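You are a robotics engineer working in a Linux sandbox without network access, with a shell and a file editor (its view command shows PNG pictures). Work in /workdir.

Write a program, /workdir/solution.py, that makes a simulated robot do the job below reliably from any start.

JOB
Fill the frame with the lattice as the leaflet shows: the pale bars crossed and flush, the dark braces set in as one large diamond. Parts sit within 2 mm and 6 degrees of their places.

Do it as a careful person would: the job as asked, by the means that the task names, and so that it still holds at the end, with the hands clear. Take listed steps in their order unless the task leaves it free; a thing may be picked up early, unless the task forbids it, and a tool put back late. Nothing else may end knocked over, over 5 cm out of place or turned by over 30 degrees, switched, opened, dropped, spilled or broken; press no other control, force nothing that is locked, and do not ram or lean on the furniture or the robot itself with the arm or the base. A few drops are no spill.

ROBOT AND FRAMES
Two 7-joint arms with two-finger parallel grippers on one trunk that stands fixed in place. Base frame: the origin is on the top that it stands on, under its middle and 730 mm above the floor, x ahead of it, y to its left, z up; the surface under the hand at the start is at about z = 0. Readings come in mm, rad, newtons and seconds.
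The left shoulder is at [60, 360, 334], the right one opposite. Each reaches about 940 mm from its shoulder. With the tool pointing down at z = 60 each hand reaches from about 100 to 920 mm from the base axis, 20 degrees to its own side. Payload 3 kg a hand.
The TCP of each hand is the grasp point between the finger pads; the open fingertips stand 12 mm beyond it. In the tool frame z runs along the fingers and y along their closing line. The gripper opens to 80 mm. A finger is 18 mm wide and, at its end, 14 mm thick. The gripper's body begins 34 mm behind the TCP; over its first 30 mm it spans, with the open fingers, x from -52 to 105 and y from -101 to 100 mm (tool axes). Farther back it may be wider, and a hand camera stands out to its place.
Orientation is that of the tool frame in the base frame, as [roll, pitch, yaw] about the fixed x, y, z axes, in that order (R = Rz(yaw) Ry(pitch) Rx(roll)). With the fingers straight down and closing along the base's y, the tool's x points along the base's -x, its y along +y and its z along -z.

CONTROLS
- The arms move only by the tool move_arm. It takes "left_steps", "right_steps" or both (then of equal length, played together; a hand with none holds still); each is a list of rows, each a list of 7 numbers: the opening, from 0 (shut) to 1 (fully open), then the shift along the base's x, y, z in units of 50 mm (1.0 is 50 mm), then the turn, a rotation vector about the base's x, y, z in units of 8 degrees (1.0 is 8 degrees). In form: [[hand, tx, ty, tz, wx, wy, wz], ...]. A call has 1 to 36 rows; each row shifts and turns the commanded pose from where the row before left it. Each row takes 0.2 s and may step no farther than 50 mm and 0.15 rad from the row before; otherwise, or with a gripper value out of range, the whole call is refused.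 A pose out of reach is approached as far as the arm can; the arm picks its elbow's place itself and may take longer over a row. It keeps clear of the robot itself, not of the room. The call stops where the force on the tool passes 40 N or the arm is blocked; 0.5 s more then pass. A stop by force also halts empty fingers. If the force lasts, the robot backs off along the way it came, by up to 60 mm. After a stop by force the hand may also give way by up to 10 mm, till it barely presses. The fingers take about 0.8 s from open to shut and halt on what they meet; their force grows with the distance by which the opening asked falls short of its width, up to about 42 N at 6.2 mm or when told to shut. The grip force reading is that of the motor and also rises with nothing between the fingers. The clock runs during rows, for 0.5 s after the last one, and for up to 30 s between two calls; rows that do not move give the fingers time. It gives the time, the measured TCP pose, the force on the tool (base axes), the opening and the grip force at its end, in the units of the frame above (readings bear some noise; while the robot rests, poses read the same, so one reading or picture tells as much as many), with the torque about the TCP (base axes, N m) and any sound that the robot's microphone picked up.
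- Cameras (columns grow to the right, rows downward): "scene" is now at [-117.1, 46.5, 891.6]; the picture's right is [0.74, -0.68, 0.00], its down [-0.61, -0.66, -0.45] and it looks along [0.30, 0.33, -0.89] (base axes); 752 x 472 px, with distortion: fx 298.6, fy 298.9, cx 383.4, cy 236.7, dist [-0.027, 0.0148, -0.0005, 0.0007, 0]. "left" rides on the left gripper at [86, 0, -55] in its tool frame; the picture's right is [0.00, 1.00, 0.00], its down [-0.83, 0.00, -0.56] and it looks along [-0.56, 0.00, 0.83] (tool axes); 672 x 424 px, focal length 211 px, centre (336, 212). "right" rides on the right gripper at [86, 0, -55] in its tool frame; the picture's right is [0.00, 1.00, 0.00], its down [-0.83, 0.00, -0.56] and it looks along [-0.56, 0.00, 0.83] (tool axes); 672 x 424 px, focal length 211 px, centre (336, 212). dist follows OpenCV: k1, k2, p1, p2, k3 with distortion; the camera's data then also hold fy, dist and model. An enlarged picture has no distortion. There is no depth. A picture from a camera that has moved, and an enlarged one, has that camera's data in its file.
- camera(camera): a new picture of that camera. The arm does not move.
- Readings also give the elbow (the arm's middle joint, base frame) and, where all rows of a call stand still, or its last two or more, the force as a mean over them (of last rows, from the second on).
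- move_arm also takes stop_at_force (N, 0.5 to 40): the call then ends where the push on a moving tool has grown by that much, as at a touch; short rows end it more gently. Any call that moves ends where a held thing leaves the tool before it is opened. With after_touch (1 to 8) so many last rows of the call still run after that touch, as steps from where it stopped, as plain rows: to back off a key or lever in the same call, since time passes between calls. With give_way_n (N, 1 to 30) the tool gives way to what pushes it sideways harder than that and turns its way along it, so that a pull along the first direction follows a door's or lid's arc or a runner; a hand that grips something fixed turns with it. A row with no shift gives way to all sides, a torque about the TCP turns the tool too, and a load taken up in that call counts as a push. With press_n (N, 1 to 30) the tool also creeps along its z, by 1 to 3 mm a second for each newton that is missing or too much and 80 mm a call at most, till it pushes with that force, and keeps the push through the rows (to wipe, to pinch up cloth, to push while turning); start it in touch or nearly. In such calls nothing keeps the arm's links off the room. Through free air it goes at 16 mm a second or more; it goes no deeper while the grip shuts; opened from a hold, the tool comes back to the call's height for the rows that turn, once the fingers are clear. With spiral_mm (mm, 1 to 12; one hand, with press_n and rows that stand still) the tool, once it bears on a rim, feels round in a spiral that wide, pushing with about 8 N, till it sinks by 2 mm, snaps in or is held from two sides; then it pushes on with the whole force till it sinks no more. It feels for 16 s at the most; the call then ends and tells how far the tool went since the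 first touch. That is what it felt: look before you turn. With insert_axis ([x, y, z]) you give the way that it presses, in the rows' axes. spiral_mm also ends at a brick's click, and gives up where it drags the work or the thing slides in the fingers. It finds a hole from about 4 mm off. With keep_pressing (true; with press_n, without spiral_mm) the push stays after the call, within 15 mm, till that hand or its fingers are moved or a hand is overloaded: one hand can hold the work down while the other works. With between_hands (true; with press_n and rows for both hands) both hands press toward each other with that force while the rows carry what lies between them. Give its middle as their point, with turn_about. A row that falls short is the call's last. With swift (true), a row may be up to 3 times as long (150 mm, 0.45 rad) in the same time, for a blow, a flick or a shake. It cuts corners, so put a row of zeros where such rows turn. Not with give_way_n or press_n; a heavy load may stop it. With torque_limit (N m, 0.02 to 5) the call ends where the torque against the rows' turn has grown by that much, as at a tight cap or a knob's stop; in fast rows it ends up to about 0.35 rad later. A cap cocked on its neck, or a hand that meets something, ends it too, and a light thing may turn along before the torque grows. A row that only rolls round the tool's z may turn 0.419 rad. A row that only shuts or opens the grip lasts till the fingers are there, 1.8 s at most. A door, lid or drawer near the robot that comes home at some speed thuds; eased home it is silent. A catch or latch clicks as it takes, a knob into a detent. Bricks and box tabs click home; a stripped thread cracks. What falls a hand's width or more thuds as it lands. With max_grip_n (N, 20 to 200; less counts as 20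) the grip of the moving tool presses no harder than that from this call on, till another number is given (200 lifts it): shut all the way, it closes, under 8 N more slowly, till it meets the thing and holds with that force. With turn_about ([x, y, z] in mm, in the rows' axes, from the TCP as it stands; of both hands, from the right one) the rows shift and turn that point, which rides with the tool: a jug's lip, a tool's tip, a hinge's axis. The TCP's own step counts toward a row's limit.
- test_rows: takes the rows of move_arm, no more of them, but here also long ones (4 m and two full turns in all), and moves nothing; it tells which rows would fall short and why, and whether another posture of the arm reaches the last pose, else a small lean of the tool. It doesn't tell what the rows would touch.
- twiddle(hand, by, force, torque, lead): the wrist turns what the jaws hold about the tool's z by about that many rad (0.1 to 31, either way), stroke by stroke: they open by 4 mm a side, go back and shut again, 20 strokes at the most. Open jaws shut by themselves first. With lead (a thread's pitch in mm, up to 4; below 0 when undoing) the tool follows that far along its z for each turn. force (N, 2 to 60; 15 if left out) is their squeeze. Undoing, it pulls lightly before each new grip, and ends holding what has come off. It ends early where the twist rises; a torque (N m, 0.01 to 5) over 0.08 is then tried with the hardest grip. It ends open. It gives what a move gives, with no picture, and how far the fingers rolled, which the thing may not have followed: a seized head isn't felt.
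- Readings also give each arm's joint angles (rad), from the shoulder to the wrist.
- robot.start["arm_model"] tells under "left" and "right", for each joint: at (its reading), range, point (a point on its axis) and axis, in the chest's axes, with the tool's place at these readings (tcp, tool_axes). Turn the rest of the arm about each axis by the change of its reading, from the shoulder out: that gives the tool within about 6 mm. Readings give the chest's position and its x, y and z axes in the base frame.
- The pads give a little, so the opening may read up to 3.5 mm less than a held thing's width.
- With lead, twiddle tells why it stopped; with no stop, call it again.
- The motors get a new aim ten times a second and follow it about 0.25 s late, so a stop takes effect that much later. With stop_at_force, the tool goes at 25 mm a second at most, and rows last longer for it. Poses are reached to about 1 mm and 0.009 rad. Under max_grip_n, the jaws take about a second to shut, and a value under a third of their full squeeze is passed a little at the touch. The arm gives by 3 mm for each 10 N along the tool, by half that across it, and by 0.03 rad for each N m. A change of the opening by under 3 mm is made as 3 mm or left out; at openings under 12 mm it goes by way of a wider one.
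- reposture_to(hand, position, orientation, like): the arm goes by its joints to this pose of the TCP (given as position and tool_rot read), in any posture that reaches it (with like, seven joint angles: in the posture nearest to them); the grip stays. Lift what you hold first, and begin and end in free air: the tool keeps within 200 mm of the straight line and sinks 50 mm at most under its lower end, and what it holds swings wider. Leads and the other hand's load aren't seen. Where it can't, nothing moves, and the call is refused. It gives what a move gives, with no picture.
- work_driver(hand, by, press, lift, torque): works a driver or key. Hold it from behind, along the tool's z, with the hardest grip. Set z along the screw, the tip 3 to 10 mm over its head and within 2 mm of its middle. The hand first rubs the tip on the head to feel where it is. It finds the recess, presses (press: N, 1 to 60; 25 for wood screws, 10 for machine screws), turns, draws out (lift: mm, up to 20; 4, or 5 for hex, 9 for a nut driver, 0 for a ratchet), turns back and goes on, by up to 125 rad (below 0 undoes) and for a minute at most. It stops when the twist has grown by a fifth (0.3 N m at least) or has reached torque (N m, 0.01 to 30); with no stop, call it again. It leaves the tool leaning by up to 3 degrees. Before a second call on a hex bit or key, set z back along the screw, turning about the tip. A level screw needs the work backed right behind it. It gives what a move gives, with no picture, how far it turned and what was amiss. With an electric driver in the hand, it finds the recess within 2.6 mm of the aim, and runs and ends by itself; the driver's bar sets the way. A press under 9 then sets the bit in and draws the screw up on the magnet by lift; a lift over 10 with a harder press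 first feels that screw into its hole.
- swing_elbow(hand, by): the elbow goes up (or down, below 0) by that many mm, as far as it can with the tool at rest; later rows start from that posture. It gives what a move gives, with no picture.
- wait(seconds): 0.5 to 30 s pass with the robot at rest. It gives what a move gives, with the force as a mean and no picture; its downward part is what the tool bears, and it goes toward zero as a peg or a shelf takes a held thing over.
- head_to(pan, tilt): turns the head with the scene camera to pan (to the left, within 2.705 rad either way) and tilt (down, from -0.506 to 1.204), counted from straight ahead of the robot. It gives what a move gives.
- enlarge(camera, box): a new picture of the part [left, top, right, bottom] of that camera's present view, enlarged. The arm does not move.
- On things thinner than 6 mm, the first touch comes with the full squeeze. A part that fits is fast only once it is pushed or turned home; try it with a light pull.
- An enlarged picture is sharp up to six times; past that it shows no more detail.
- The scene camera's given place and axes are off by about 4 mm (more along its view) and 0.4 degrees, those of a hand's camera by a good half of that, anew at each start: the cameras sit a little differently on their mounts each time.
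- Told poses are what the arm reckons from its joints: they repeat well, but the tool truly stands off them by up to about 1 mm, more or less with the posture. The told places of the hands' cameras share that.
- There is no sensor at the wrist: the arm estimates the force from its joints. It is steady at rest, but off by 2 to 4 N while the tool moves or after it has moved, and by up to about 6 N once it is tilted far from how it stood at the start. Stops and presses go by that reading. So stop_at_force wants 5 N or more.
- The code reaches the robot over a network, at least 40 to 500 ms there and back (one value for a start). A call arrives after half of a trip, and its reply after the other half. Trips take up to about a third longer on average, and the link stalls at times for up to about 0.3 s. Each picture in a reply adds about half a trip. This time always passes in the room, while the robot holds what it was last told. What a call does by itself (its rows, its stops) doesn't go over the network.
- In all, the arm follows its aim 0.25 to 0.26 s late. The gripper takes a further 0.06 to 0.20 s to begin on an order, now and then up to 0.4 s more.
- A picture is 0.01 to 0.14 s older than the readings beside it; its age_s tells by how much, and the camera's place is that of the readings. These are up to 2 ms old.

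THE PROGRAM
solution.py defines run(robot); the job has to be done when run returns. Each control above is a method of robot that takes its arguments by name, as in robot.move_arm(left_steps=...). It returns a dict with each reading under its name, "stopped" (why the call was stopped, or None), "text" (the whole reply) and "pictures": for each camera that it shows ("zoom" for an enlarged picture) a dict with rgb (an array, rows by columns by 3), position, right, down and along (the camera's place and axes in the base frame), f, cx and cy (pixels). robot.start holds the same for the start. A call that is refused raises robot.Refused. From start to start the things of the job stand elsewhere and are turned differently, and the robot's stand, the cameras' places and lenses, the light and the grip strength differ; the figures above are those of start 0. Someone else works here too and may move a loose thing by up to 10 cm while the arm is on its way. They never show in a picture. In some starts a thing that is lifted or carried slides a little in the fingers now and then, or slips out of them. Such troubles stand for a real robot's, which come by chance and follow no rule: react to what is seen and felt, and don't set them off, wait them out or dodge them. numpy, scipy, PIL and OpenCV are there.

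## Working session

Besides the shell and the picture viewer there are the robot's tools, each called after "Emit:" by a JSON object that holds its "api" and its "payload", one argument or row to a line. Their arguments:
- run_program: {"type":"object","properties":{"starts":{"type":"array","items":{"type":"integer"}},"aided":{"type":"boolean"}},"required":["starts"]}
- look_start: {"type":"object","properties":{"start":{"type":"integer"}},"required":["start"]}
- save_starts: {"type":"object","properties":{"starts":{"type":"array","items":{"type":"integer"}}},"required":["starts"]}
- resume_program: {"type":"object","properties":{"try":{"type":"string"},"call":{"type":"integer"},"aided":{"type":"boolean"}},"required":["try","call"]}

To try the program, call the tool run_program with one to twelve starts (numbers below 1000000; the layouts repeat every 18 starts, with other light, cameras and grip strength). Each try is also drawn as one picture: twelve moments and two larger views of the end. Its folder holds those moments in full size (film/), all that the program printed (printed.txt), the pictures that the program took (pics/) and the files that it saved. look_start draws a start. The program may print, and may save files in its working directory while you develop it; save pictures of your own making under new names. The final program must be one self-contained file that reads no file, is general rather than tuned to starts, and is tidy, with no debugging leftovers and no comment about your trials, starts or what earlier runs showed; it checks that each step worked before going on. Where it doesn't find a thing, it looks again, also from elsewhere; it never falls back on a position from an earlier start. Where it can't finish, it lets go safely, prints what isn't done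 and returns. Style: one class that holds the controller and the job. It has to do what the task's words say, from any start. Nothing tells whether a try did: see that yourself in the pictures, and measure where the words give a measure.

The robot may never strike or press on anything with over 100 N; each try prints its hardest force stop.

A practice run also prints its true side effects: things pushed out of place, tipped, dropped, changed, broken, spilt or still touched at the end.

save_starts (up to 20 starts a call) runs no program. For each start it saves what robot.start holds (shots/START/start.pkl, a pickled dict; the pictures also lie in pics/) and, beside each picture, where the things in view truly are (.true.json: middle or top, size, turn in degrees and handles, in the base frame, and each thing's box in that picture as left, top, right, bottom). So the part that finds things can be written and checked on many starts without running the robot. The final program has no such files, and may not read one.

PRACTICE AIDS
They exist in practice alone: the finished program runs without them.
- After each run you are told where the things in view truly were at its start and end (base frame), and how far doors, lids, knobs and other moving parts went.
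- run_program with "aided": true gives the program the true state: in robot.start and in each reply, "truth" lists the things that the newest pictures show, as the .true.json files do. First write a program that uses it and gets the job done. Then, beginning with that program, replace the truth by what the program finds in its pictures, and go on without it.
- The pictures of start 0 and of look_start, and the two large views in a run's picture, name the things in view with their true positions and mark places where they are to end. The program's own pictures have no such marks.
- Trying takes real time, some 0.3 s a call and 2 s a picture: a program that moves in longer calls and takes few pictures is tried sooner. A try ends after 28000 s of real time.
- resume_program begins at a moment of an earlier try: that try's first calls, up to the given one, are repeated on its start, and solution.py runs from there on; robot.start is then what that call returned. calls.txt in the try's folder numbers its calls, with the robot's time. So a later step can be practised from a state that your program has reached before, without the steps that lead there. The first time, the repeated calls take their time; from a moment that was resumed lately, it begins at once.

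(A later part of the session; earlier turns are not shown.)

```bash
cd /workdir; cat src/00_head.py src/10_kin.py src/20_motion.py src/30_view.py
```

```text
"""Fill the lattice frame: three bars, three bars across them, then the diamond of eight braces.

Lengths are in mm and angles in degrees; a pose is a 4 x 4 matrix in the base frame.
A part's own axes are x along it, y through its thickness and z up when it stands on its edge.
"""
import contextlib
import itertools
import math
from types import SimpleNamespace

import cv2
import numpy as np
from scipy import ndimage
from scipy.spatial import ConvexHull
from scipy.spatial.transform import Rotation

HANDS = ("left", "right")

# The kit.
LENGTH = {"bar": 191.0, "brace": 57.0}
THICK, TALL, CHAMFER = 5.0, 16.0, 0.8
PITCH = 46.25
INNER, OUTER = 90.0, 106.0
BOARD_Z, RAIL_Z, FLOOR_Z, TOP_Z = 11.0, 16.0, 14.0, 30.0
RIM = np.array([(*spot, 0.0) for side in (-98.0, 98.0) for along in (np.arange(4) - 1.5) * PITCH
                for spot in ((side, along), (along, side))])  # spots on the frame's rim, between its slots
# The board and what is fixed on it, as seen from the frame's middle: x from, x to, y from, y to, top.
BOARD = (-143, 167, -390, 390, BOARD_Z)
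FITTINGS = [(-107, 131, 191, 209, RAIL_Z), (-107, 131, 331, 349, RAIL_Z), (-95, 112, -214, -190, RAIL_Z),
            (-95, 112, -322, -298, RAIL_Z), (-119, 119, -69, 69, RAIL_Z), (-69, 69, -119, 119, RAIL_Z),
            (-140, -119, -69, 69, BOARD_Z)]
BENCH_HALF = 545.0  # farther to the side than this, the bench belongs to other kits
WALL, WALL_Z = 350.0, 900.0  # the window wall, as seen from the frame's middle
LEAFLET_SLOPE, LEAFLET_Z = 2.05, 270.0
FOOT, FOOT_ROOM, FOOT_Z = 78, 104, 300.0  # an arm's foot: its radius, and how near the robot lets a hand come
MAP_CORNER, MAP_SIZE = np.array([-100.0, -1100.0]), (1100, 2200)

# The hand.
FULL_GAP, TIP, PAD_HALF = 80.0, 12.0, 9.0
DOWN = np.diag([-1.0, 1.0, -1.0, 1.0])
CAMERA = np.array([[0.0, -0.8275, -0.5616, 86.0], [1.0, 0.0, 0.0, 0.0],
                   [0.0, -0.5616, 0.8275, -55.0], [0.0, 0.0, 0.0, 1.0]])
SAFE_Z, EASY_RADIUS, HOVER = 380.0, 430.0, 45.0
SAG = 0.35  # the slope at which a carried part may come to hang
AHEAD, WIDE = [176, 0, 496, 262], [116, 0, 556, 278]  # parts of a hand camera's picture that the fingers leave free

FLUSH = 1.3  # by how much a part may feel higher or lower than the rim
RAISED = 1.8  # how much too high the frame is once it has ridden up on its cleats
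PATIENCE = 24  # how many rounds in a row may bring no further part in

# What each further handling of a part costs in planning.
RELAY, HAND_OVER = 20.0, 25.0


def shift(x=0.0, y=0.0, z=0.0):
    pose = np.eye(4)
    pose[:3, 3] = x, y, z
    return pose


def screw(six):
    """The pose with this shift and rotation vector."""
    pose = shift(*six[:3])
    pose[:3, :3] = cv2.Rodrigues(np.radians(np.array(six[3:], float)))[0]
    return pose


def unscrew(pose):
    return np.r_[pose[:3, 3], Rotation.from_matrix(pose[:3, :3]).as_rotvec(degrees=True)]


def turn(x=0.0, y=0.0, z=0.0):
    return screw((0, 0, 0, x, y, z))


def carry(pose, points):
    """Points taken along by one pose or by each of several."""
    return points @ np.swapaxes(pose[..., :3, :3], -1, -2) + pose[..., None, :3, 3]


def grid(*axes):
    return np.array(list(itertools.product(*axes)), float)


def wrap(angle, period=360.0):
    return (angle + period / 2) % period - period / 2


def heading(vector):
    return math.degrees(math.atan2(vector[1], vector[0]))


def levelled(pose):
    """A pose's place and heading in the plane of the table."""
    return shift(*pose[:2, 3]) @ turn(z=heading(pose[:2, 0]))


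def apart(poses, pose):
    """How much each of these poses differs from one, with 10 degrees counting about as much as 17 mm."""
    return length((poses - pose)[:, :3] * [70, 70, 70, 1], axis=(1, 2))


inverse = np.linalg.inv
length = np.linalg.norm


class Surprise(Exception):
    """A step did not work out, so the bench has to be looked over anew."""


class LatticeJob:
    """The controller of both arms, and the job."""

    def __init__(self, robot):
        self.robot = robot
        self.state = dict(robot.start)
        self.arms = {hand: self.arm_model(hand) for hand in HANDS}
        self.aim = {hand: self.tool(hand) for hand in HANDS}
        self.readings = {hand: 1 for hand in HANDS}
        self.gap = {hand: FULL_GAP for hand in HANDS}
        self.mount = {hand: np.eye(4) for hand in HANDS}
        self.held = {hand: None for hand in HANDS}
        self.parked = {hand: False for hand in HANDS}
        self.tint, self.firmness = {}, 16.0
        self.finger_points, self.body_points = self.hand_shape()
        self.grips = {(kind, flat): self.grip_table(kind, flat) for kind in LENGTH for flat in (False, True)}
        self.refused, self.missed, self.unpassed, self.slid = [], [], [], []
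        self.frame = self.overview = None
        self.places = self.leaflet()
        self.parts = []
        self.surveys, self.reseats, self.doubts = 0, 0, []
        self.leaflet_foot, self.foreign = np.array([BOARD[1] + 6]), None
        self.ground = self.solid = self.tight = self.wide = np.zeros(MAP_SIZE[::-1], np.float32)

    @staticmethod
    def leaflet():
        """The parts' places in the frame, numbered by the leaflet's steps."""
        def place(step, kind, x, y, yaw, flip=0):
            pose = shift(x * PITCH, y * PITCH, FLOOR_Z + TALL / 2) @ turn(z=yaw) @ turn(x=flip)
            return SimpleNamespace(step=step, kind=kind, pose=pose, done=False, doubted=False, tries=0, pressed=0)

        places = [place(2, "bar", k, 0, 90) for k in (0, 1, -1)] + [place(3, "bar", 0, k, 0, 180) for k in (0, 1, -1)]
        for step, side in ((4, 1), (5, -1)):
            places += [place(step, "brace", x, y * side, -math.copysign(45, x * side))
                       for x, y in ((1.5, 0.5), (0.5, 1.5), (-0.5, 1.5), (-1.5, 0.5))]
        return places

    # ---------------------------------------------------------------- kinematics

    def arm_model(self, hand):
        model = self.robot.start["arm_model"][hand]
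        chest = np.array(self.state["chest position"], float)
        axes = np.array(model["axis"], float)
        axes /= length(axes, axis=1, keepdims=True)
        tool = shift(*(chest + model["tcp"]))
        tool[:3, :3] = Rotation.from_matrix(np.array(model["tool_axes"]).T).as_matrix()
        low, high = np.array(model["range"], float).T
        low[3] = max(low[3], 0.62)  # the elbow stays bent
        arm = SimpleNamespace(at=np.array(model["at"], float), low=low, high=high, axes=axes, tool=tool,
                              points=chest + np.array(model["point"], float),
                              cross=np.array([np.cross(np.eye(3), axis) for axis in axes]))
        arm.base = arm.points[0, :2]
        arm.ready = np.array([0.0, 0.3, 0.0, 2.1, 0.0, 0.74, (low[6] + high[6]) / 2])
        arm.rest = np.array([0.0, -0.8, 0.0, 1.6, 0.0, 1.4, arm.ready[6]])
        arm.mid_twist = heading(-self.forward(arm, arm.ready[None])[0][0, :3, 0])
        return arm

    @staticmethod
    def forward(arm, joints):
        """Tool poses, with the joints' points and axes, for rows of joint angles."""
        chain = np.tile(np.eye(4), (len(joints), 1, 1))
        points, axes = np.empty((2, len(joints), 7, 3))
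        for i, cross in enumerate(arm.cross):
            points[:, i] = chain[:, :3, :3] @ arm.points[i] + chain[:, :3, 3]
            axes[:, i] = chain[:, :3, :3] @ arm.axes[i]
            angle = (joints[:, i] - arm.at[i])[:, None, None]
            chain[:, :3, :3] = chain[:, :3, :3] @ (np.eye(3) + np.sin(angle) * cross + (1 - np.cos(angle)) * (cross @ cross))
            chain[:, :3, 3] = points[:, i] - chain[:, :3, :3] @ arm.points[i]
        return chain @ arm.tool, points, axes

    def posture(self, hand, poses):
        """Elbow-up joint angles for tool poses, and their strain: infinite where a pose is out of reach."""
        arm, poses = self.arms[hand], np.reshape(poses, (-1, 4, 4))
        polar = self.to_polar(hand, poses)
        joints = np.tile(arm.ready, (len(poses), 1))
        joints[:, 0] = np.radians(polar[:, 0]) * np.sign(arm.axes[0, 2])
        joints[:, 6] -= np.radians(polar[:, 3]) * np.sign(arm.axes[6] @ arm.tool[:3, 2])
        ease = np.array([1.0, 1.0, 0.05, 1.0, 1.0, 1.0, 1.0])
        for _ in range(16):
            joints = np.clip(joints, arm.low + 0.06, arm.high - 0.06)
            tool, points, axes = self.forward(arm, joints)
            spin = Rotation.from_matrix(poses[:, :3, :3] @ tool[:, :3, :3].transpose(0, 2, 1)).as_rotvec()
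            error = np.c_[(poses[:, :3, 3] - tool[:, :3, 3]) / 300, spin]
            slope = np.concatenate([np.cross(axes, tool[:, None, :3, 3] - points) / 300, axes], axis=2)
            eased = slope * ease[:, None]
            step = (eased @ np.linalg.solve(slope.transpose(0, 2, 1) @ eased + 2e-3 * np.eye(6), error[..., None]))[..., 0]
            joints = joints + step * np.minimum(1.0, 0.5 / (np.abs(step).max(axis=1, keepdims=True) + 1e-9))
        margin = np.minimum(joints - arm.low, arm.high - joints)
        strain = np.exp(-margin / 0.15).sum(axis=1) + 0.2 * joints[:, 2] ** 2 + 0.1 * joints[:, 4] ** 2
        flipping = (np.abs(joints[:, 4]) > 1.6) & (np.abs(joints[:, 5]) < 0.25)  # the wrist, when nearly straight
        good = (length(error, axis=1) < 1e-3) & (np.abs(joints[:, 2]) < 0.7) & ~flipping
        return joints, np.where(good, strain, np.inf)

    def to_polar(self, hand, poses):
        """Poses as bearing, radius and height about the arm's base, twist from the wrist's middle, and lean."""
        arm = self.arms[hand]
        x, y = (poses[:, :2, 3] - arm.base).T
        bearing = np.degrees(np.arctan2(y, x))
        qx, qy, qz, qw = Rotation.from_matrix((poses @ DOWN)[:, :3, :3]).as_quat().T
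        yaw = 2 * np.arctan2(qz, qw)
        lean = Rotation.from_rotvec(np.outer(-yaw, [0, 0, 1])) * Rotation.from_quat(np.c_[qx, qy, qz, qw])
        twist = wrap(np.degrees(yaw) - bearing - arm.mid_twist)
        return np.c_[bearing, np.hypot(x, y), poses[:, 2, 3], twist, lean.as_rotvec(degrees=True)[:, :2]]

    def from_polar(self, hand, bearing, radius, height, twist, lean_x=0.0, lean_y=0.0):
        arm = self.arms[hand]
        return (shift(*arm.base, height) @ turn(z=bearing) @ shift(radius) @ turn(z=twist + arm.mid_twist)
                @ turn(lean_x, lean_y) @ DOWN)

    # -------------------------------------------------------------------- motion

    def tool(self, hand):
        pose = shift(*self.state[hand + "_position"])
        pose[:3, :3] = Rotation.from_euler("xyz", self.state[hand + "_tool_rot"]).as_matrix()
        return pose

    def rows(self, hand, poses, step=math.inf, swing=math.inf):
        """Rows that lead from the commanded pose through these poses, none longer than step and swing."""
        rows, last = [], self.aim[hand]
        for pose in poses:
            way, spin = pose[:3, 3] - last[:3, 3], unscrew(pose @ inverse(last))[3:]
            count = max(1, math.ceil(max(length(way) / step, length(spin) / swing)))
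            rows += [[self.gap[hand] / FULL_GAP, *(way / count / 50).tolist(), *(spin / count / 8).tolist()]] * count
            last = pose
        return rows

    def move(self, hand, poses, step=48.0, **options):
        """Go through the poses; False where the arm was stopped or fell short.

        After a stop the commanded pose is known only roughly, so it is averaged from the readings that follow.
        """
        rows = self.rows(hand, poses, step, 8.4)
        self.parked[hand] = False
        for first in range(0, len(rows), 36):
            self.state.update(self.robot.move_arm(**{hand + "_steps": rows[first:first + 36]}, **options))
            if self.state["stopped"]:
                break
        miss = unscrew(inverse(poses[-1]) @ self.tool(hand))
        arrived = not self.state["stopped"] and length(miss[:3]) < 8 and length(miss[3:]) < 4
        pressing = length(self.state[hand + "_force"]) > 6
        if self.state["stopped"] or not (arrived or pressing):
            self.aim[hand], self.readings[hand] = self.tool(hand), 0
        elif not pressing and not options:
            self.readings[hand] += 1
            self.aim[hand] = poses[-1] @ screw(miss / self.readings[hand])
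        else:
            self.aim[hand] = poses[-1]
        self.check_hold(hand)
        return arrived

    def check_hold(self, hand):
        held = self.held[hand]
        if held and not -3.6 < self.state[hand + "_finger_gap"] - held.width < 2.5:
            self.held[hand] = None
            self.doubts.append(self.aim[hand][:2, 3])
            self.note("lost", self.state[hand + "_finger_gap"], held.width, self.tool(hand)[:3, 3])
            raise Surprise(f"the {hand} hand does not hold its {held.kind}")

    def objection(self, hand, way, then):
        """What the arm has against going through these poses from its present posture; empty if nothing."""
        picked = [way[i] for i in np.unique(np.linspace(0, len(way) - 1, 30).round().astype(int))] + list(then)
        try:
            text = self.robot.test_rows(**{hand + "_steps": self.rows(hand, picked)})["text"]
        except self.robot.Refused as refusal:
            return str(refusal)
        return text if "fall short" in text else ""

    def set_gap(self, hand, gap, force=200):
        self.gap[hand] = gap
        self.state.update(self.robot.move_arm(**{hand + "_steps": [[gap / FULL_GAP] + [0.0] * 6] * 2}, max_grip_n=force))

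    def reposture(self, hand, joints):
        """Go by the joints into this posture, high above the bench."""
        pose = self.forward(self.arms[hand], joints[None])[0][0]
        try:
            self.state.update(self.robot.reposture_to(
                hand=hand, position=pose[:3, 3].tolist(), like=joints.tolist(),
                orientation=Rotation.from_matrix(pose[:3, :3]).as_euler("xyz").tolist()))
        except self.robot.Refused:
            return False
        arrived = length(self.tool(hand)[:3, 3] - pose[:3, 3]) < 8
        self.aim[hand], self.readings[hand] = (pose, 1) if arrived else (self.tool(hand), 0)
        self.parked[hand] = False
        self.check_hold(hand)
        return arrived

    def easy_pose(self, hand, pose, bearing=None):
        """The upright pose in the direction of this one, at an easy radius and at the height where nothing stands."""
        polar = self.to_polar(hand, pose[None])[0]
        return self.from_polar(hand, bearing or polar[0], EASY_RADIUS, SAFE_Z, np.clip(polar[3], -140, 140))

    def rise(self, hand):
        """Take the hand up and to an easy radius, straight if it can't go the usual way."""
        easy = self.easy_pose(hand, self.aim[hand])
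        if self.aim[hand][2, 3] < SAFE_Z + 200 and not self.move(hand, self.route(hand, self.aim[hand], easy)):
            self.move(hand, [easy], step=20.0)

    def park(self, hand):
        """Raise the arm tall over its own base, where it leaves the other one the most room."""
        if not self.parked[hand]:
            self.rise(hand)
            self.parked[hand] = self.reposture(hand, self.arms[hand].rest)

    def route(self, hand, start, goal):
        """Poses from start to goal round the arm's base, kept within reach and off the wall, and lifted over all things."""
        first, last = self.to_polar(hand, np.array([start, goal]))
        change = last - first
        way = length([math.radians(change[0]) * max(first[1], last[1]), change[1], change[2]])
        count = max(2, math.ceil(max(way / 44, length([change[0] + change[3], *change[4:]]) / 7.8)))
        polar = np.linspace(first, last, count + 1)
        for _ in range(10):
            poses = np.array([self.from_polar(hand, *row) for row in polar])
            poses[:, 0, 3] = np.minimum(poses[:, 0, 3], max(start[0, 3], goal[0, 3], EASY_RADIUS))
            poses[:, 2, 3] += ndimage.maximum_filter1d(self.lift_needed(hand, poses), 3, mode="nearest")
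            awkward = (np.abs(polar[:, 1] - 500) > 120) & (self.posture(hand, poses)[1] == np.inf)
            if not awkward.any():
                break
            polar[:, 1] += 15 * np.sign(500 - polar[:, 1]) * awkward
        return [*poses, goal]

    def travel(self, hand, goal, then=(), alone=True):
        """Take the hand to a pose in free air, from which it can go on through the poses then.

        The other arm is parked first, unless both are at work. What the arm can't do is kept out of later plans.
        """
        if alone:
            self.park(HANDS[hand == "left"])
        way, objection = [], "parked"
        if not self.parked[hand]:
            way = self.route(hand, self.aim[hand], goal)
            objection = self.objection(hand, way, then)
        if objection and "no clear posture" not in objection:
            self.rise(hand)
            easy = self.easy_pose(hand, goal, None if alone else math.copysign(20, self.arms[hand].base[1]))
            self.reposture(hand, self.posture(hand, easy)[0][0])
            way = self.route(hand, self.aim[hand], goal)
            objection = self.objection(hand, way, then)
        if objection or not self.move(hand, way):
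            self.refused.append((hand, [goal, *then][-1]))
            if not objection:
                raise Surprise(f"the {hand} arm was held up on its way")
        return not objection

    # ------------------------------------------------------------------ pictures

    def photo(self, hand, box=None):
        """A picture of the hand's camera, or an enlarged one of this box."""
        reply = self.robot.camera(camera=hand) if box is None else self.robot.enlarge(camera=hand, box=box)
        return self.as_view(hand, reply["pictures"][hand if box is None else "zoom"], self.tool(hand))

    @staticmethod
    def as_view(hand, picture, tool):
        told = shift(*picture["position"])
        told[:3, :3] = Rotation.from_matrix(np.c_[picture["right"], picture["down"], picture["along"]]).as_matrix()
        return SimpleNamespace(hand=hand, told=told, tool=tool, f=picture["f"], rgb=np.float32(picture["rgb"]) + 4,
                               centre=np.array([picture["cx"], picture["cy"]]) - 0.5, likeness={})

    def eye(self, view):
        return view.told @ self.mount[view.hand]

    def project(self, view, points):
        local = carry(inverse(self.eye(view)), points)
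        return view.centre + view.f * local[..., :2] / np.maximum(local[..., 2:], 1.0)

    def sample(self, view, field, points):
        """A picture's values where it shows these points; nan beyond its edges."""
        at = np.float32(self.project(view, points))[None]
        return cv2.remap(field, at[..., 0], at[..., 1], cv2.INTER_LINEAR, borderValue=math.nan)[0]

    def homography(self, view, corner, scale=1.0):
        """The mapping into the view from a plan on the plane of the pose corner: columns along its x, rows along its y."""
        lens = np.array([[view.f, 0, view.centre[0]], [0, view.f, view.centre[1]], [0, 0, 1]])
        return lens @ (inverse(self.eye(view)) @ corner)[:3, [0, 1, 3]] @ np.diag([scale, scale, 1])

    def plan_view(self, view, image, corner, size, scale=1.0):
        mapping = self.homography(view, corner, scale)
        return cv2.warpPerspective(image, mapping, size, flags=cv2.INTER_LINEAR | cv2.WARP_INVERSE_MAP)

    @staticmethod
    def greenness(rgb):
        red, green, blue = cv2.split(cv2.GaussianBlur(rgb, (0, 0), 1.0))
        return np.minimum(2 * green - red - blue, 4 * (green - blue) + 0.3 * green) / (red + green + blue)

    def spot_frame(self, view):
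        """The frame's rough pose, from its green floor; None where the view shows no such square."""
        corner, scale = shift(0, -900, FLOOR_Z + 4), 2.0
        green = self.plan_view(view, self.greenness(view.rgb), corner, (450, 900), scale) > 0.06
        green = cv2.morphologyEx(np.uint8(green), cv2.MORPH_OPEN, np.ones((3, 3), np.uint8))
        green = cv2.morphologyEx(green, cv2.MORPH_CLOSE, np.ones((15, 15), np.uint8))
        squares = []
        for outline in cv2.findContours(green, cv2.RETR_EXTERNAL, cv2.CHAIN_APPROX_SIMPLE)[0]:
            middle, sides, angle = cv2.minAreaRect(outline)
            misfit = np.abs(np.array(sides) * scale - 2 * INNER + 6).max()
            if misfit < 22 and cv2.contourArea(outline) > 0.85 * sides[0] * sides[1]:
                squares.append((misfit, shift(middle[0] * scale, middle[1] * scale - 900) @ turn(z=wrap(angle, 90))))
        return min(squares, key=lambda square: square[0])[1] if squares else None
```

```bash
cd /workdir; cat src/40_fit.py src/45_parts.py
```

```text
    # ------------------------------------------------------------- model fitting

    def trace(self, view, field, pose, points, along, inside, reach):
        """Find a model's edges in a picture: where field rises towards their inner side, within reach pixels.

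        Gives the model points that met an edge, the edges' normals and places, and their steepness.
        """
        at, ahead, within = (self.project(view, carry(pose, p)) for p in (points, points + along, points + inside))
        normal = (ahead - at)[:, ::-1] * [1, -1]
        normal *= (np.sign(np.sum(normal * (within - at), axis=1)) / (length(normal, axis=1) + 1e-9))[:, None]
        steps = np.arange(-reach - 2, reach + 2.1, 0.5)
        probes = np.float32(at[:, None] + steps[:, None] * normal[:, None])
        profile = ndimage.map_coordinates(field, probes.transpose(2, 0, 1)[::-1], order=1, cval=math.nan)
        slope = ndimage.gaussian_filter1d(profile, 1.6, axis=1, order=1, mode="nearest") * 2
        seen = np.isfinite(slope).all(axis=1)
        slope = np.nan_to_num(slope)
        best = 4 + np.argmax((slope * (1 - 0.5 * (steps / (reach + 2)) ** 2))[:, 4:-4], axis=1)
        before, peak, after = (slope[np.arange(len(at)), best + k] for k in (-1, 0, 1))
        offset = steps[best] + np.clip(0.25 * (after - before) / np.maximum(2 * peak - before - after, 1e-6), -0.5, 0.5)
        place = np.sum(normal * at, axis=1) + offset
        return SimpleNamespace(view=view, points=points[seen], normal=normal[seen], place=place[seen], steep=peak[seen])

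    @staticmethod
    def settle(state, spread, traces, in_camera, slack):
        """Adjust state, expected within spread of zero, till the model's edges lie on the traced ones.

        in_camera(state, view) is the model's pose in a camera. Also gives each edge point's miss in pixels.
        """
        def misses(trial):
            local = [carry(in_camera(trial, t.view), t.points) for t in traces]
            return np.concatenate([np.sum((t.view.centre + t.view.f * p[:, :2] / p[:, 2:]) * t.normal, axis=1) - t.place
                                   for t, p in zip(traces, local)])

        trust = np.concatenate([t.trust for t in traces])
        miss = misses(state)
        slope = np.array([misses(state + nudge) - miss for nudge in np.eye(len(state)) * 0.01]).T * 100
        prior, step = np.diag(np.array(spread, float) ** -2), np.zeros(len(state))
        for width in slack * np.array([2.0, 1.0, 0.5, 0.3, 0.3]):
            weight = trust / (1 + ((miss + slope @ step) / width) ** 2) ** 2
            step = -np.linalg.solve(slope.T * weight @ slope + prior, slope.T @ (weight * miss) + prior @ state)
        return state + step, miss + slope @ step

    def floor_edges(self, view, frame):
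        """Points on the outlines of the green floor that the view sees in each empty cell."""
        eye = (inverse(frame) @ self.eye(view))[:3, 3]
        points, along, inside = [], [], []
        for low, high in self.open_cells():
            thrown = [eye[:2] + (corner - eye[:2]) * (eye[2] - FLOOR_Z) / (eye[2] - TOP_Z + 0.4) for corner in (low, high)]
            seen = np.maximum(low, thrown[0]), np.minimum(high, thrown[1])
            if (seen[1] - seen[0]).min() < 8:
                continue
            for axis, side in itertools.product((0, 1), (0, 1)):
                edge = np.zeros((max(2, int((seen[1] - seen[0])[1 - axis] / 3)), 3))
                edge[:, 1 - axis] = np.linspace(seen[0][1 - axis] + 3, seen[1][1 - axis] - 3, len(edge))
                edge[:, axis], edge[:, 2] = seen[side][axis], FLOOR_Z
                if seen[side][axis] == thrown[side][axis]:
                    edge = eye + (edge - eye) * (eye[2] - TOP_Z + 0.4) / (eye[2] - FLOOR_Z)
                points.append(edge)
                along.append(np.tile(np.eye(3)[1 - axis], (len(edge), 1)))
                inside.append(np.tile(np.eye(3)[axis] * (1 - 2 * side), (len(edge), 1)))
        return [np.concatenate(rows or [np.zeros((0, 3))]) for rows in (points, along, inside)]

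    def open_cells(self):
        """The lower and upper corners of the cells between the bars that are in, without those that have a brace."""
        walls = [[-INNER - THICK / 2, INNER + THICK / 2] for _ in range(2)]
        for place in self.places:
            if place.done and place.kind == "bar":
                across = int(abs(place.pose[0, 0]) > 0.5)
                walls[across].append(place.pose[across, 3])
        braces = [place.pose[:2, 3] for place in self.places if place.done and place.kind == "brace"]
        for xs, ys in itertools.product(*(itertools.pairwise(sorted(wall)) for wall in walls)):
            low, high = np.array([xs[0], ys[0]]) + THICK / 2, np.array([xs[1], ys[1]]) - THICK / 2
            if not any((low < brace).all() and (brace < high).all() for brace in braces):
                yield low, high

    def trace_floor(self, view, frame, reach):
        found = self.trace(view, -self.likeness(view, "held"), frame, *self.floor_edges(view, frame), reach)
        found.trust = np.clip(found.steep / 0.05 - 0.5, 0, 1)
        return found

    def fit_frame(self, view, frame, spread, reaches):
        """The frame's pose as this view has it; None where its floor is not there."""
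        state = np.zeros(6)
        for reach in reaches:
            found = self.trace_floor(view, frame @ screw(state), reach)
            if found.trust.sum() < 20:
                return None
            state, miss = self.settle(state, spread, [found], lambda s, v: inverse(self.eye(v)) @ frame @ screw(s), reach)
        return frame @ screw(state) if np.sum(found.trust * (np.abs(miss) < 2.5)) > 0.35 * len(miss) else None

    def fit_mount(self, views):
        """Find how a hand's camera sits on its mount, from views of the frame with the wrist turned differently."""
        hand, frame, state = views[0].hand, self.frame, np.zeros(12)
        for reach in (20, 10, 5, 3):
            found = [self.trace_floor(view, frame @ screw(state[:6]), reach) for view in views]
            state, miss = self.settle(state, (8, 8, 0.05, 0.05, 0.05, 2, 2, 2, 5, 0.25, 0.25, 0.25), found,
                                      lambda s, v: inverse(v.told @ screw(s[6:])) @ frame @ screw(s[:6]), reach)
            self.mount[hand] = screw(state[6:])
        self.frame = frame @ shift(*state[:2]) @ turn(z=state[5])
        return np.mean(np.abs(miss) < 2.0) > 0.6

    # -------------------------------------------------------------- finding parts

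    def region(self, view, pose, corners, margin=0):
        """The pixels that a convex body with these corners covers."""
        mask = np.zeros(view.rgb.shape[:2], np.uint8)
        points = carry(pose, corners)
        if carry(inverse(self.eye(view)), points)[:, 2].min() > 5:
            hull = np.int32(cv2.convexHull(np.float32(self.project(view, points))).round())
            cv2.polylines(cv2.fillConvexPoly(mask, hull, 1), [hull], True, 1, 2 * margin + 1)
        return mask > 0

    def learn_tint(self, view):
        """Take the grey board, which is the bluest thing round the frame, as this camera's colour reference."""
        logs = np.log(cv2.GaussianBlur(view.rgb, (0, 0), 1.5))
        ring = [self.region(view, self.frame, grid((-130, 160), ys, [BOARD_Z])) for ys in ((-185, -130), (130, 170))]
        board = logs[ring[0] | ring[1]]
        blue = board[:, 2] - board[:, 0]
        self.tint[view.hand] = np.median(board[blue >= np.percentile(blue, 40)], axis=0)

    def colours(self, view, blur=0.8):
        """Redness, blueness and brightness of a picture, as logarithms relative to the board's."""
        red, green, blue = cv2.split(np.log(cv2.GaussianBlur(view.rgb, (0, 0), blur)) - self.tint[view.hand])
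        return red - green, blue - green, green

    def likeness(self, view, kind):
        """How much each pixel looks like a brace, like the lit face of a bar, or like a held part over the green floor."""
        if kind == "held":
            return cv2.GaussianBlur(view.rgb[..., 0] - view.rgb[..., 1], (0, 0), 0.8) * (2.5 / view.rgb[..., 1].mean())
        if kind not in view.likeness:
            red, blue, bright = self.colours(view)
            if kind == "brace":
                score = np.minimum(20 * (red + blue) + 8 * red - 3 * bright - 4.4, 25 * (red - 0.12))
            else:
                shade = np.minimum(cv2.resize(ndimage.median_filter(bright[::8, ::8], 17), bright.shape[::-1]) + 0.25, 0)
                score = np.minimum.reduce([20 * (bright - shade - 0.27), 80 * (0.175 - red), 60 * (red - 0.02)])
            view.likeness[kind] = 0.5 + 0.5 * np.tanh(score / 2)
        return view.likeness[kind]

    @staticmethod
    def corners(kind):
        """A part's corners: its upper and lower edges are chamfered, and a brace is pointed at both ends."""
        rings = []
        for top, cut in ((TALL / 2 - CHAMFER, 0), (TALL / 2, CHAMFER)):
            half, side = LENGTH[kind] / 2 - cut, THICK / 2 - cut
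            if kind == "brace":
                rings.append(grid((0.4 * cut - half, half - 0.4 * cut), [0], (-top, top)))
                half = LENGTH[kind] / 2 - THICK / 2
            rings.append(grid((-half, half), (-side, side), (-top, top)))
        return np.concatenate(rings)

    def outline(self, view, kind, pose, whole):
        """Points round a part as the view sees it, or round its upper face only, with their edges' directions."""
        corners = self.corners(kind)
        if not whole:
            up = 1 if self.lies_flat(pose) else 2
            corners = grid(*((-size, size) for size in corners.max(axis=0) - CHAMFER / 2))
            corners = corners[corners[:, up] * pose[2, up] > 0]
        hull = cv2.convexHull(np.float32(self.project(view, carry(pose, corners))), returnPoints=False)[:, 0]
        points, along = [], []
        for start, end in zip(corners[hull], corners[np.roll(hull, 1)]):
            size = length(end - start)
            count = int(np.clip(size / 0.8, 1, max(6, size / 2.5)))
            points += [start + (end - start) * (k + 1) / (count + 1) for k in range(count)]
            along += [(end - start) / size] * count
        points = np.array(points)
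        return points, np.array(along), (corners.mean(axis=0) - points) * 0.1

    def in_sight(self, view, points):
        """Which points no step of the ground hides from a view."""
        rays = self.eye(view)[:3, 3] - points
        probes = points + rays / length(rays, axis=1, keepdims=True) * np.array([3.0, 6.0, 9.0, 13.0])[:, None, None]
        return (self.heights(self.ground, probes) < probes[..., 2] + 0.5).all(axis=0)

    def fit_part(self, kind, pose, views, spread, reaches=(6, 3, 1.5, 1), fingers=None):
        """A part's pose refined in these views, and the share of its outline that they bear out.

        The reaches are in mm. Of a loose bar only the lit upper face stands out. A part that is held by a tool
        at the pose fingers is seen whole against the green floor, as far as it sticks out towards the camera.
        """
        state, share, held = np.zeros(6), 0.0, fingers is not None
        for reach in reaches:
            now, found = pose @ screw(state), []
            for view in views:
                scale = view.f / max(carry(inverse(self.eye(view)), now[None, :3, 3])[0, 2], 40.0)
                edges = self.outline(view, kind, now, whole=held or kind == "brace")
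                points = carry(now, edges[0])
                keep = carry(inverse(fingers), points)[:, 0] > PAD_HALF + 3 if held else self.in_sight(view, points)
                if keep.sum() < 9:
                    continue
                seen = self.trace(view, self.likeness(view, "held" if held else kind), now,
                                  *(rows[keep] for rows in edges), max(2, round(reach * scale)))
                seen.weight = np.where(np.abs(seen.points[:, 0]) > LENGTH[kind] / 2 - 2, 3.0, 1.0)
                seen.clear, seen.scale = np.clip(seen.steep / 0.06 - 0.5, 0, 1), np.full(len(seen.steep), scale)
                seen.trust = seen.clear * seen.weight * 25 / keep.sum()
                seen.clear *= 1.0 if held else keep.mean() ** 0.4
                found += [seen] * (len(seen.points) > 8)
            if not found:
                return pose, 0.0
            clear, scale, weight = (np.concatenate([vars(seen)[name] for seen in found]) for name in ("clear", "scale", "weight"))
            state, miss = self.settle(state, spread, found, lambda s, v: inverse(self.eye(v)) @ pose @ screw(s),
                                      max(3.0, reach * scale.mean()))
            share = np.average(clear * np.exp(-(miss / (0.8 + 0.8 * scale)) ** 2), weights=weight if kind == "bar" else None)
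        return pose @ screw(state), share

    def fit_lengthwise(self, kind, pose, slides, *how, **options):
        """The best of the fits that begin so far along the part; a far one has to be clearly better."""
        fits = [self.fit_part(kind, pose @ shift(slide), *how, **options) for slide in slides]
        return max(fits, key=lambda fit: fit[1] - 0.002 * length(fit[0][:3, 3] - pose[:3, 3]))

    @staticmethod
    def lies_flat(pose):
        return abs(pose[2, 1]) > abs(pose[2, 2])

    def resting(self, kind, line, flat):
        """The ways a part may rest along the pose line, on its edge or flat: leaning on what is there, or level."""
        foot = grid(np.linspace(-0.48, 0.48, 49) * LENGTH[kind], np.linspace(-7, 7, 7) if flat else (-0.1, 0.1), [0])
        line = levelled(line)
        foot[:, 2] = self.heights(self.solid, carry(line, foot if flat else foot * [1, 0, 0]))
        faces = ConvexHull(np.r_[foot, [[0, 0, -10]]]).equations
        faces = faces[faces[:, 2] > 0.001]
        *normal, offset = faces[np.argmin(-faces[:, 3] / faces[:, 2] - 0.01 * faces[:, 2])]
        lean = turn(y=heading([normal[2], normal[0]])) @ turn(x=-math.degrees(math.asin(normal[1])))
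        bases = [shift(z=-offset / normal[2]) @ lean] if normal[2] > 0.8 else []
        if np.ptp(foot[:, 2]) > 0:
            bases.append(shift(z=foot[:, 2].min()))
        return [line @ base @ shift(z=(THICK if flat else TALL) / 2) @ turn(x=90 * flat) for base in bases]

    def fit_resting(self, kind, guess, views, asides):
        """The resting pose near a guess that fits the views best, and its share, less a little for what is unlikely."""
        views = [view for view in views if self.region(view, guess, self.corners(kind)).any()]
        line = levelled(guess)
        fits = []
        for flat, aside in itertools.product((False, True), asides):
            for start in self.resting(kind, line @ shift(y=aside), flat):
                leans = self.seat(start)[2, 2] < 0.9999
                height, roll, pitch = np.array([0.7, 2 if flat else 0.5, 100 / LENGTH[kind]]) * (1 if leans else 0.02)
                spread = (10, height, 6, roll, 8, pitch) if flat else (10, 6, height, roll, pitch, 8)
                pose, share = self.fit_part(kind, start, views, spread)
                on_rails = not flat and carry(start, self.corners(kind))[:, 2].max() > BOARD_Z + TALL + 3
                buried = self.sunk(self.ground, self.seat(pose), self.footprint(kind, flat) * [0.9, 0.1, 1]) > 7
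                fits.append((pose, share - 0.03 * leans - 0.1 * on_rails - 0.1 * buried))
        return max(fits, key=lambda fit: fit[1], default=(guess, 0.0))

    def notches_up(self, pose, views):
        """The bar's pose with z towards its notched edge."""
        flat = self.lies_flat(pose)
        up = pose if flat or pose[2, 2] > 0 else pose @ turn(x=180)
        along = (np.array([-PITCH, 0, PITCH])[:, None] + [-9, -7, -1.2, 0, 1.2, 7, 9]).ravel()

        def dip(view, y, z):
            bright = self.sample(view, self.colours(view)[2], carry(up, grid(along, [y], [z]))).reshape(3, 7)
            return bright[:, [0, 1, 5, 6]].mean(axis=1) - bright[:, 2:5].mean(axis=1)

        face = math.copysign(THICK / 2, up[2, 1])
        dips = np.concatenate([dip(view, face, 4.5) - dip(view, face, -4.5) if flat else dip(view, 0, TALL / 2) - 0.05
                               for view in views])
        dips = dips[np.isfinite(dips)]
        return pose if len(dips) == 0 else up if np.median(dips) > 0 else up @ turn(x=180)

    def telling(self, view, kind):
        """The pixels of a view that can tell of a loose part: not the leaflets, nor fittings or known parts like it."""
        tall = cv2.warpPerspective(self.foreign, self.homography(view, shift(*MAP_CORNER)), view.rgb.shape[1::-1])
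        clear = cv2.dilate(tall, np.ones((7, 7), np.uint8)) == 0
        if kind == "bar":
            rim = self.region(view, self.frame, grid((-OUTER, OUTER), (-OUTER, OUTER), [TOP_Z]))
            for x0, x1, y0, y1, top in FITTINGS:
                clear &= rim | ~self.region(view, self.frame, grid((x0, x1), (y0, y1), (BOARD_Z, top)), 2)
        else:
            for side in range(0, 360, 90):
                clear &= ~self.region(view, self.frame @ turn(z=side), grid([OUTER], (-OUTER, OUTER), (RAIL_Z, TOP_Z)))
        known = [self.frame @ place.pose for place in self.places if place.done and place.kind == kind]
        for pose in known + [part.pose for part in self.parts if part.kind == kind]:
            clear &= ~self.region(view, pose, self.corners(kind), 2)
        return clear

    def evidence(self, views, masks, kind, corner, size, scale):
        """A plan of the bench: how well all views agree on this kind's colour, at the height where they agree best."""
        images = [cv2.blur(np.float32(np.dstack([self.likeness(view, kind) * mask, mask])), (2, 2))
                  for view, mask in zip(views, masks)]
        best = np.zeros(size[::-1], np.float32)
        for height in (4, 9, 14, 20, 26, 34, 44):
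            total = sum(self.plan_view(view, image, corner @ shift(z=height), size, scale)
                        for view, image in zip(views, images))
            best = np.maximum(best, total[..., 0] / np.maximum(total[..., 1], 1.5))
        return 0.6 * best + 0.4 * cv2.GaussianBlur(best, (0, 0), 2.0)

    @staticmethod
    def best_stripe(plan, stripe):
        """The middle, direction and fullness of the fullest stripe of this length in a plan."""
        side = int(math.hypot(*plan.shape)) + 2
        best = (0.0, None, None)
        for angle in np.arange(0, 180, 170 / stripe):
            spin = cv2.getRotationMatrix2D((plan.shape[1] / 2, plan.shape[0] / 2), angle, 1)
            spin[:, 2] += (side - np.array(plan.shape[::-1])) / 2
            _, fullness, _, at = cv2.minMaxLoc(cv2.blur(cv2.warpAffine(plan, spin, (side, side)), (stripe, 1)))
            if fullness > best[0]:
                best = (fullness, cv2.invertAffineTransform(spin) @ [*at, 1], angle)
        return best

    def find_parts(self, views, kind, least):
        """Further loose parts of one kind, whose outline the views bear out to at least this share."""
        known = [part for part in self.parts if part.kind == kind]
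        wanted = sum(place.kind == kind and not place.done for place in self.places) - len(known)
        corner, size, scale = self.frame @ shift(-280, -540), (270, 540), 2.0
        masks = [self.telling(view, kind) for view in views]
        untried, found = np.ones(size[::-1], np.float32), []
        for _ in range(16 if wanted > 0 else 0):
            plan = self.evidence(views, masks, kind, corner, size, scale) * untried
            fullness, at, angle = self.best_stripe(plan, int(LENGTH[kind] / scale))
            if fullness < 0.3:
                break
            guess = corner @ shift(*at * scale, 15) @ turn(z=angle)
            pose, share = self.fit_resting(kind, guess, views, (0, -4, 4, -9, 9))
            if share < 0.85:
                again = self.fit_resting(kind, pose, views, (0, -1.5, 1.5, -4, 4))
                pose, share = max((pose, share), again, key=lambda fit: fit[1])
            if kind == "bar":
                pose, share = self.fit_lengthwise(kind, pose, np.arange(-27, 28, 9), views, (6, 0.3, 0.3, 0.1, 0.1, 0.1))
            self.note(kind, fullness, unscrew(guess), pose, share)
            new = not any(self.overlap(kind, pose, other.pose) for other in known + found)
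            if new and share > least and share * fullness > 0.25:
                found.append(SimpleNamespace(kind=kind, score=share * fullness, tries=0,
                                             pose=self.notches_up(pose, views) if kind == "bar" else pose))
                for view, mask in zip(views, masks):
                    mask &= ~self.region(view, pose, self.corners(kind), 2)
            else:
                ends = carry(inverse(corner) @ guess, grid((-LENGTH[kind] / 2, LENGTH[kind] / 2), [0], [0]))[:, :2]
                cv2.line(untried, *np.int32(np.rint(ends / scale)).tolist(), 0, 4)
        return sorted(found, key=lambda part: -part.score)[:wanted]

    @staticmethod
    def overlap(kind, pose, other):
        """Whether two poses are findings of one and the same part."""
        offset = inverse(pose) @ other
        return abs(offset[0, 3]) < LENGTH[kind] * 0.6 and length(offset[1:3, 3]) < 8 and abs(offset[0, 0]) > 0.95

    def find_leaflets(self, views):
        """For each line across the bench, how far beyond the frame's middle the table is surely bare."""
        corner, size = self.frame @ shift(BOARD[1] + 6, -700), (130, 1400)
        votes = np.zeros(size[::-1] + (2,), np.float32)
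        for view in views:
            red, blue, _ = self.colours(view, 1.0)
            other = np.hypot(red - 0.22, blue + 0.28) > 0.1
            votes += self.plan_view(view, np.float32(np.dstack([other, np.ones_like(other)])), corner, size)
        taken = np.uint8(votes[..., 0] >= 0.5 * votes[..., 1])
        taken = cv2.morphologyEx(taken, cv2.MORPH_CLOSE, np.ones((5, 5), np.uint8))
        taken = cv2.morphologyEx(taken, cv2.MORPH_OPEN, np.ones((41, 25), np.uint8), borderValue=0)
        foot = np.where(taken.any(axis=1), taken.argmax(axis=1), size[0])
        self.leaflet_foot = BOARD[1] + 3 + ndimage.minimum_filter1d(ndimage.median_filter(foot, 61), 15)

    def note(self, *values):
        pass
```

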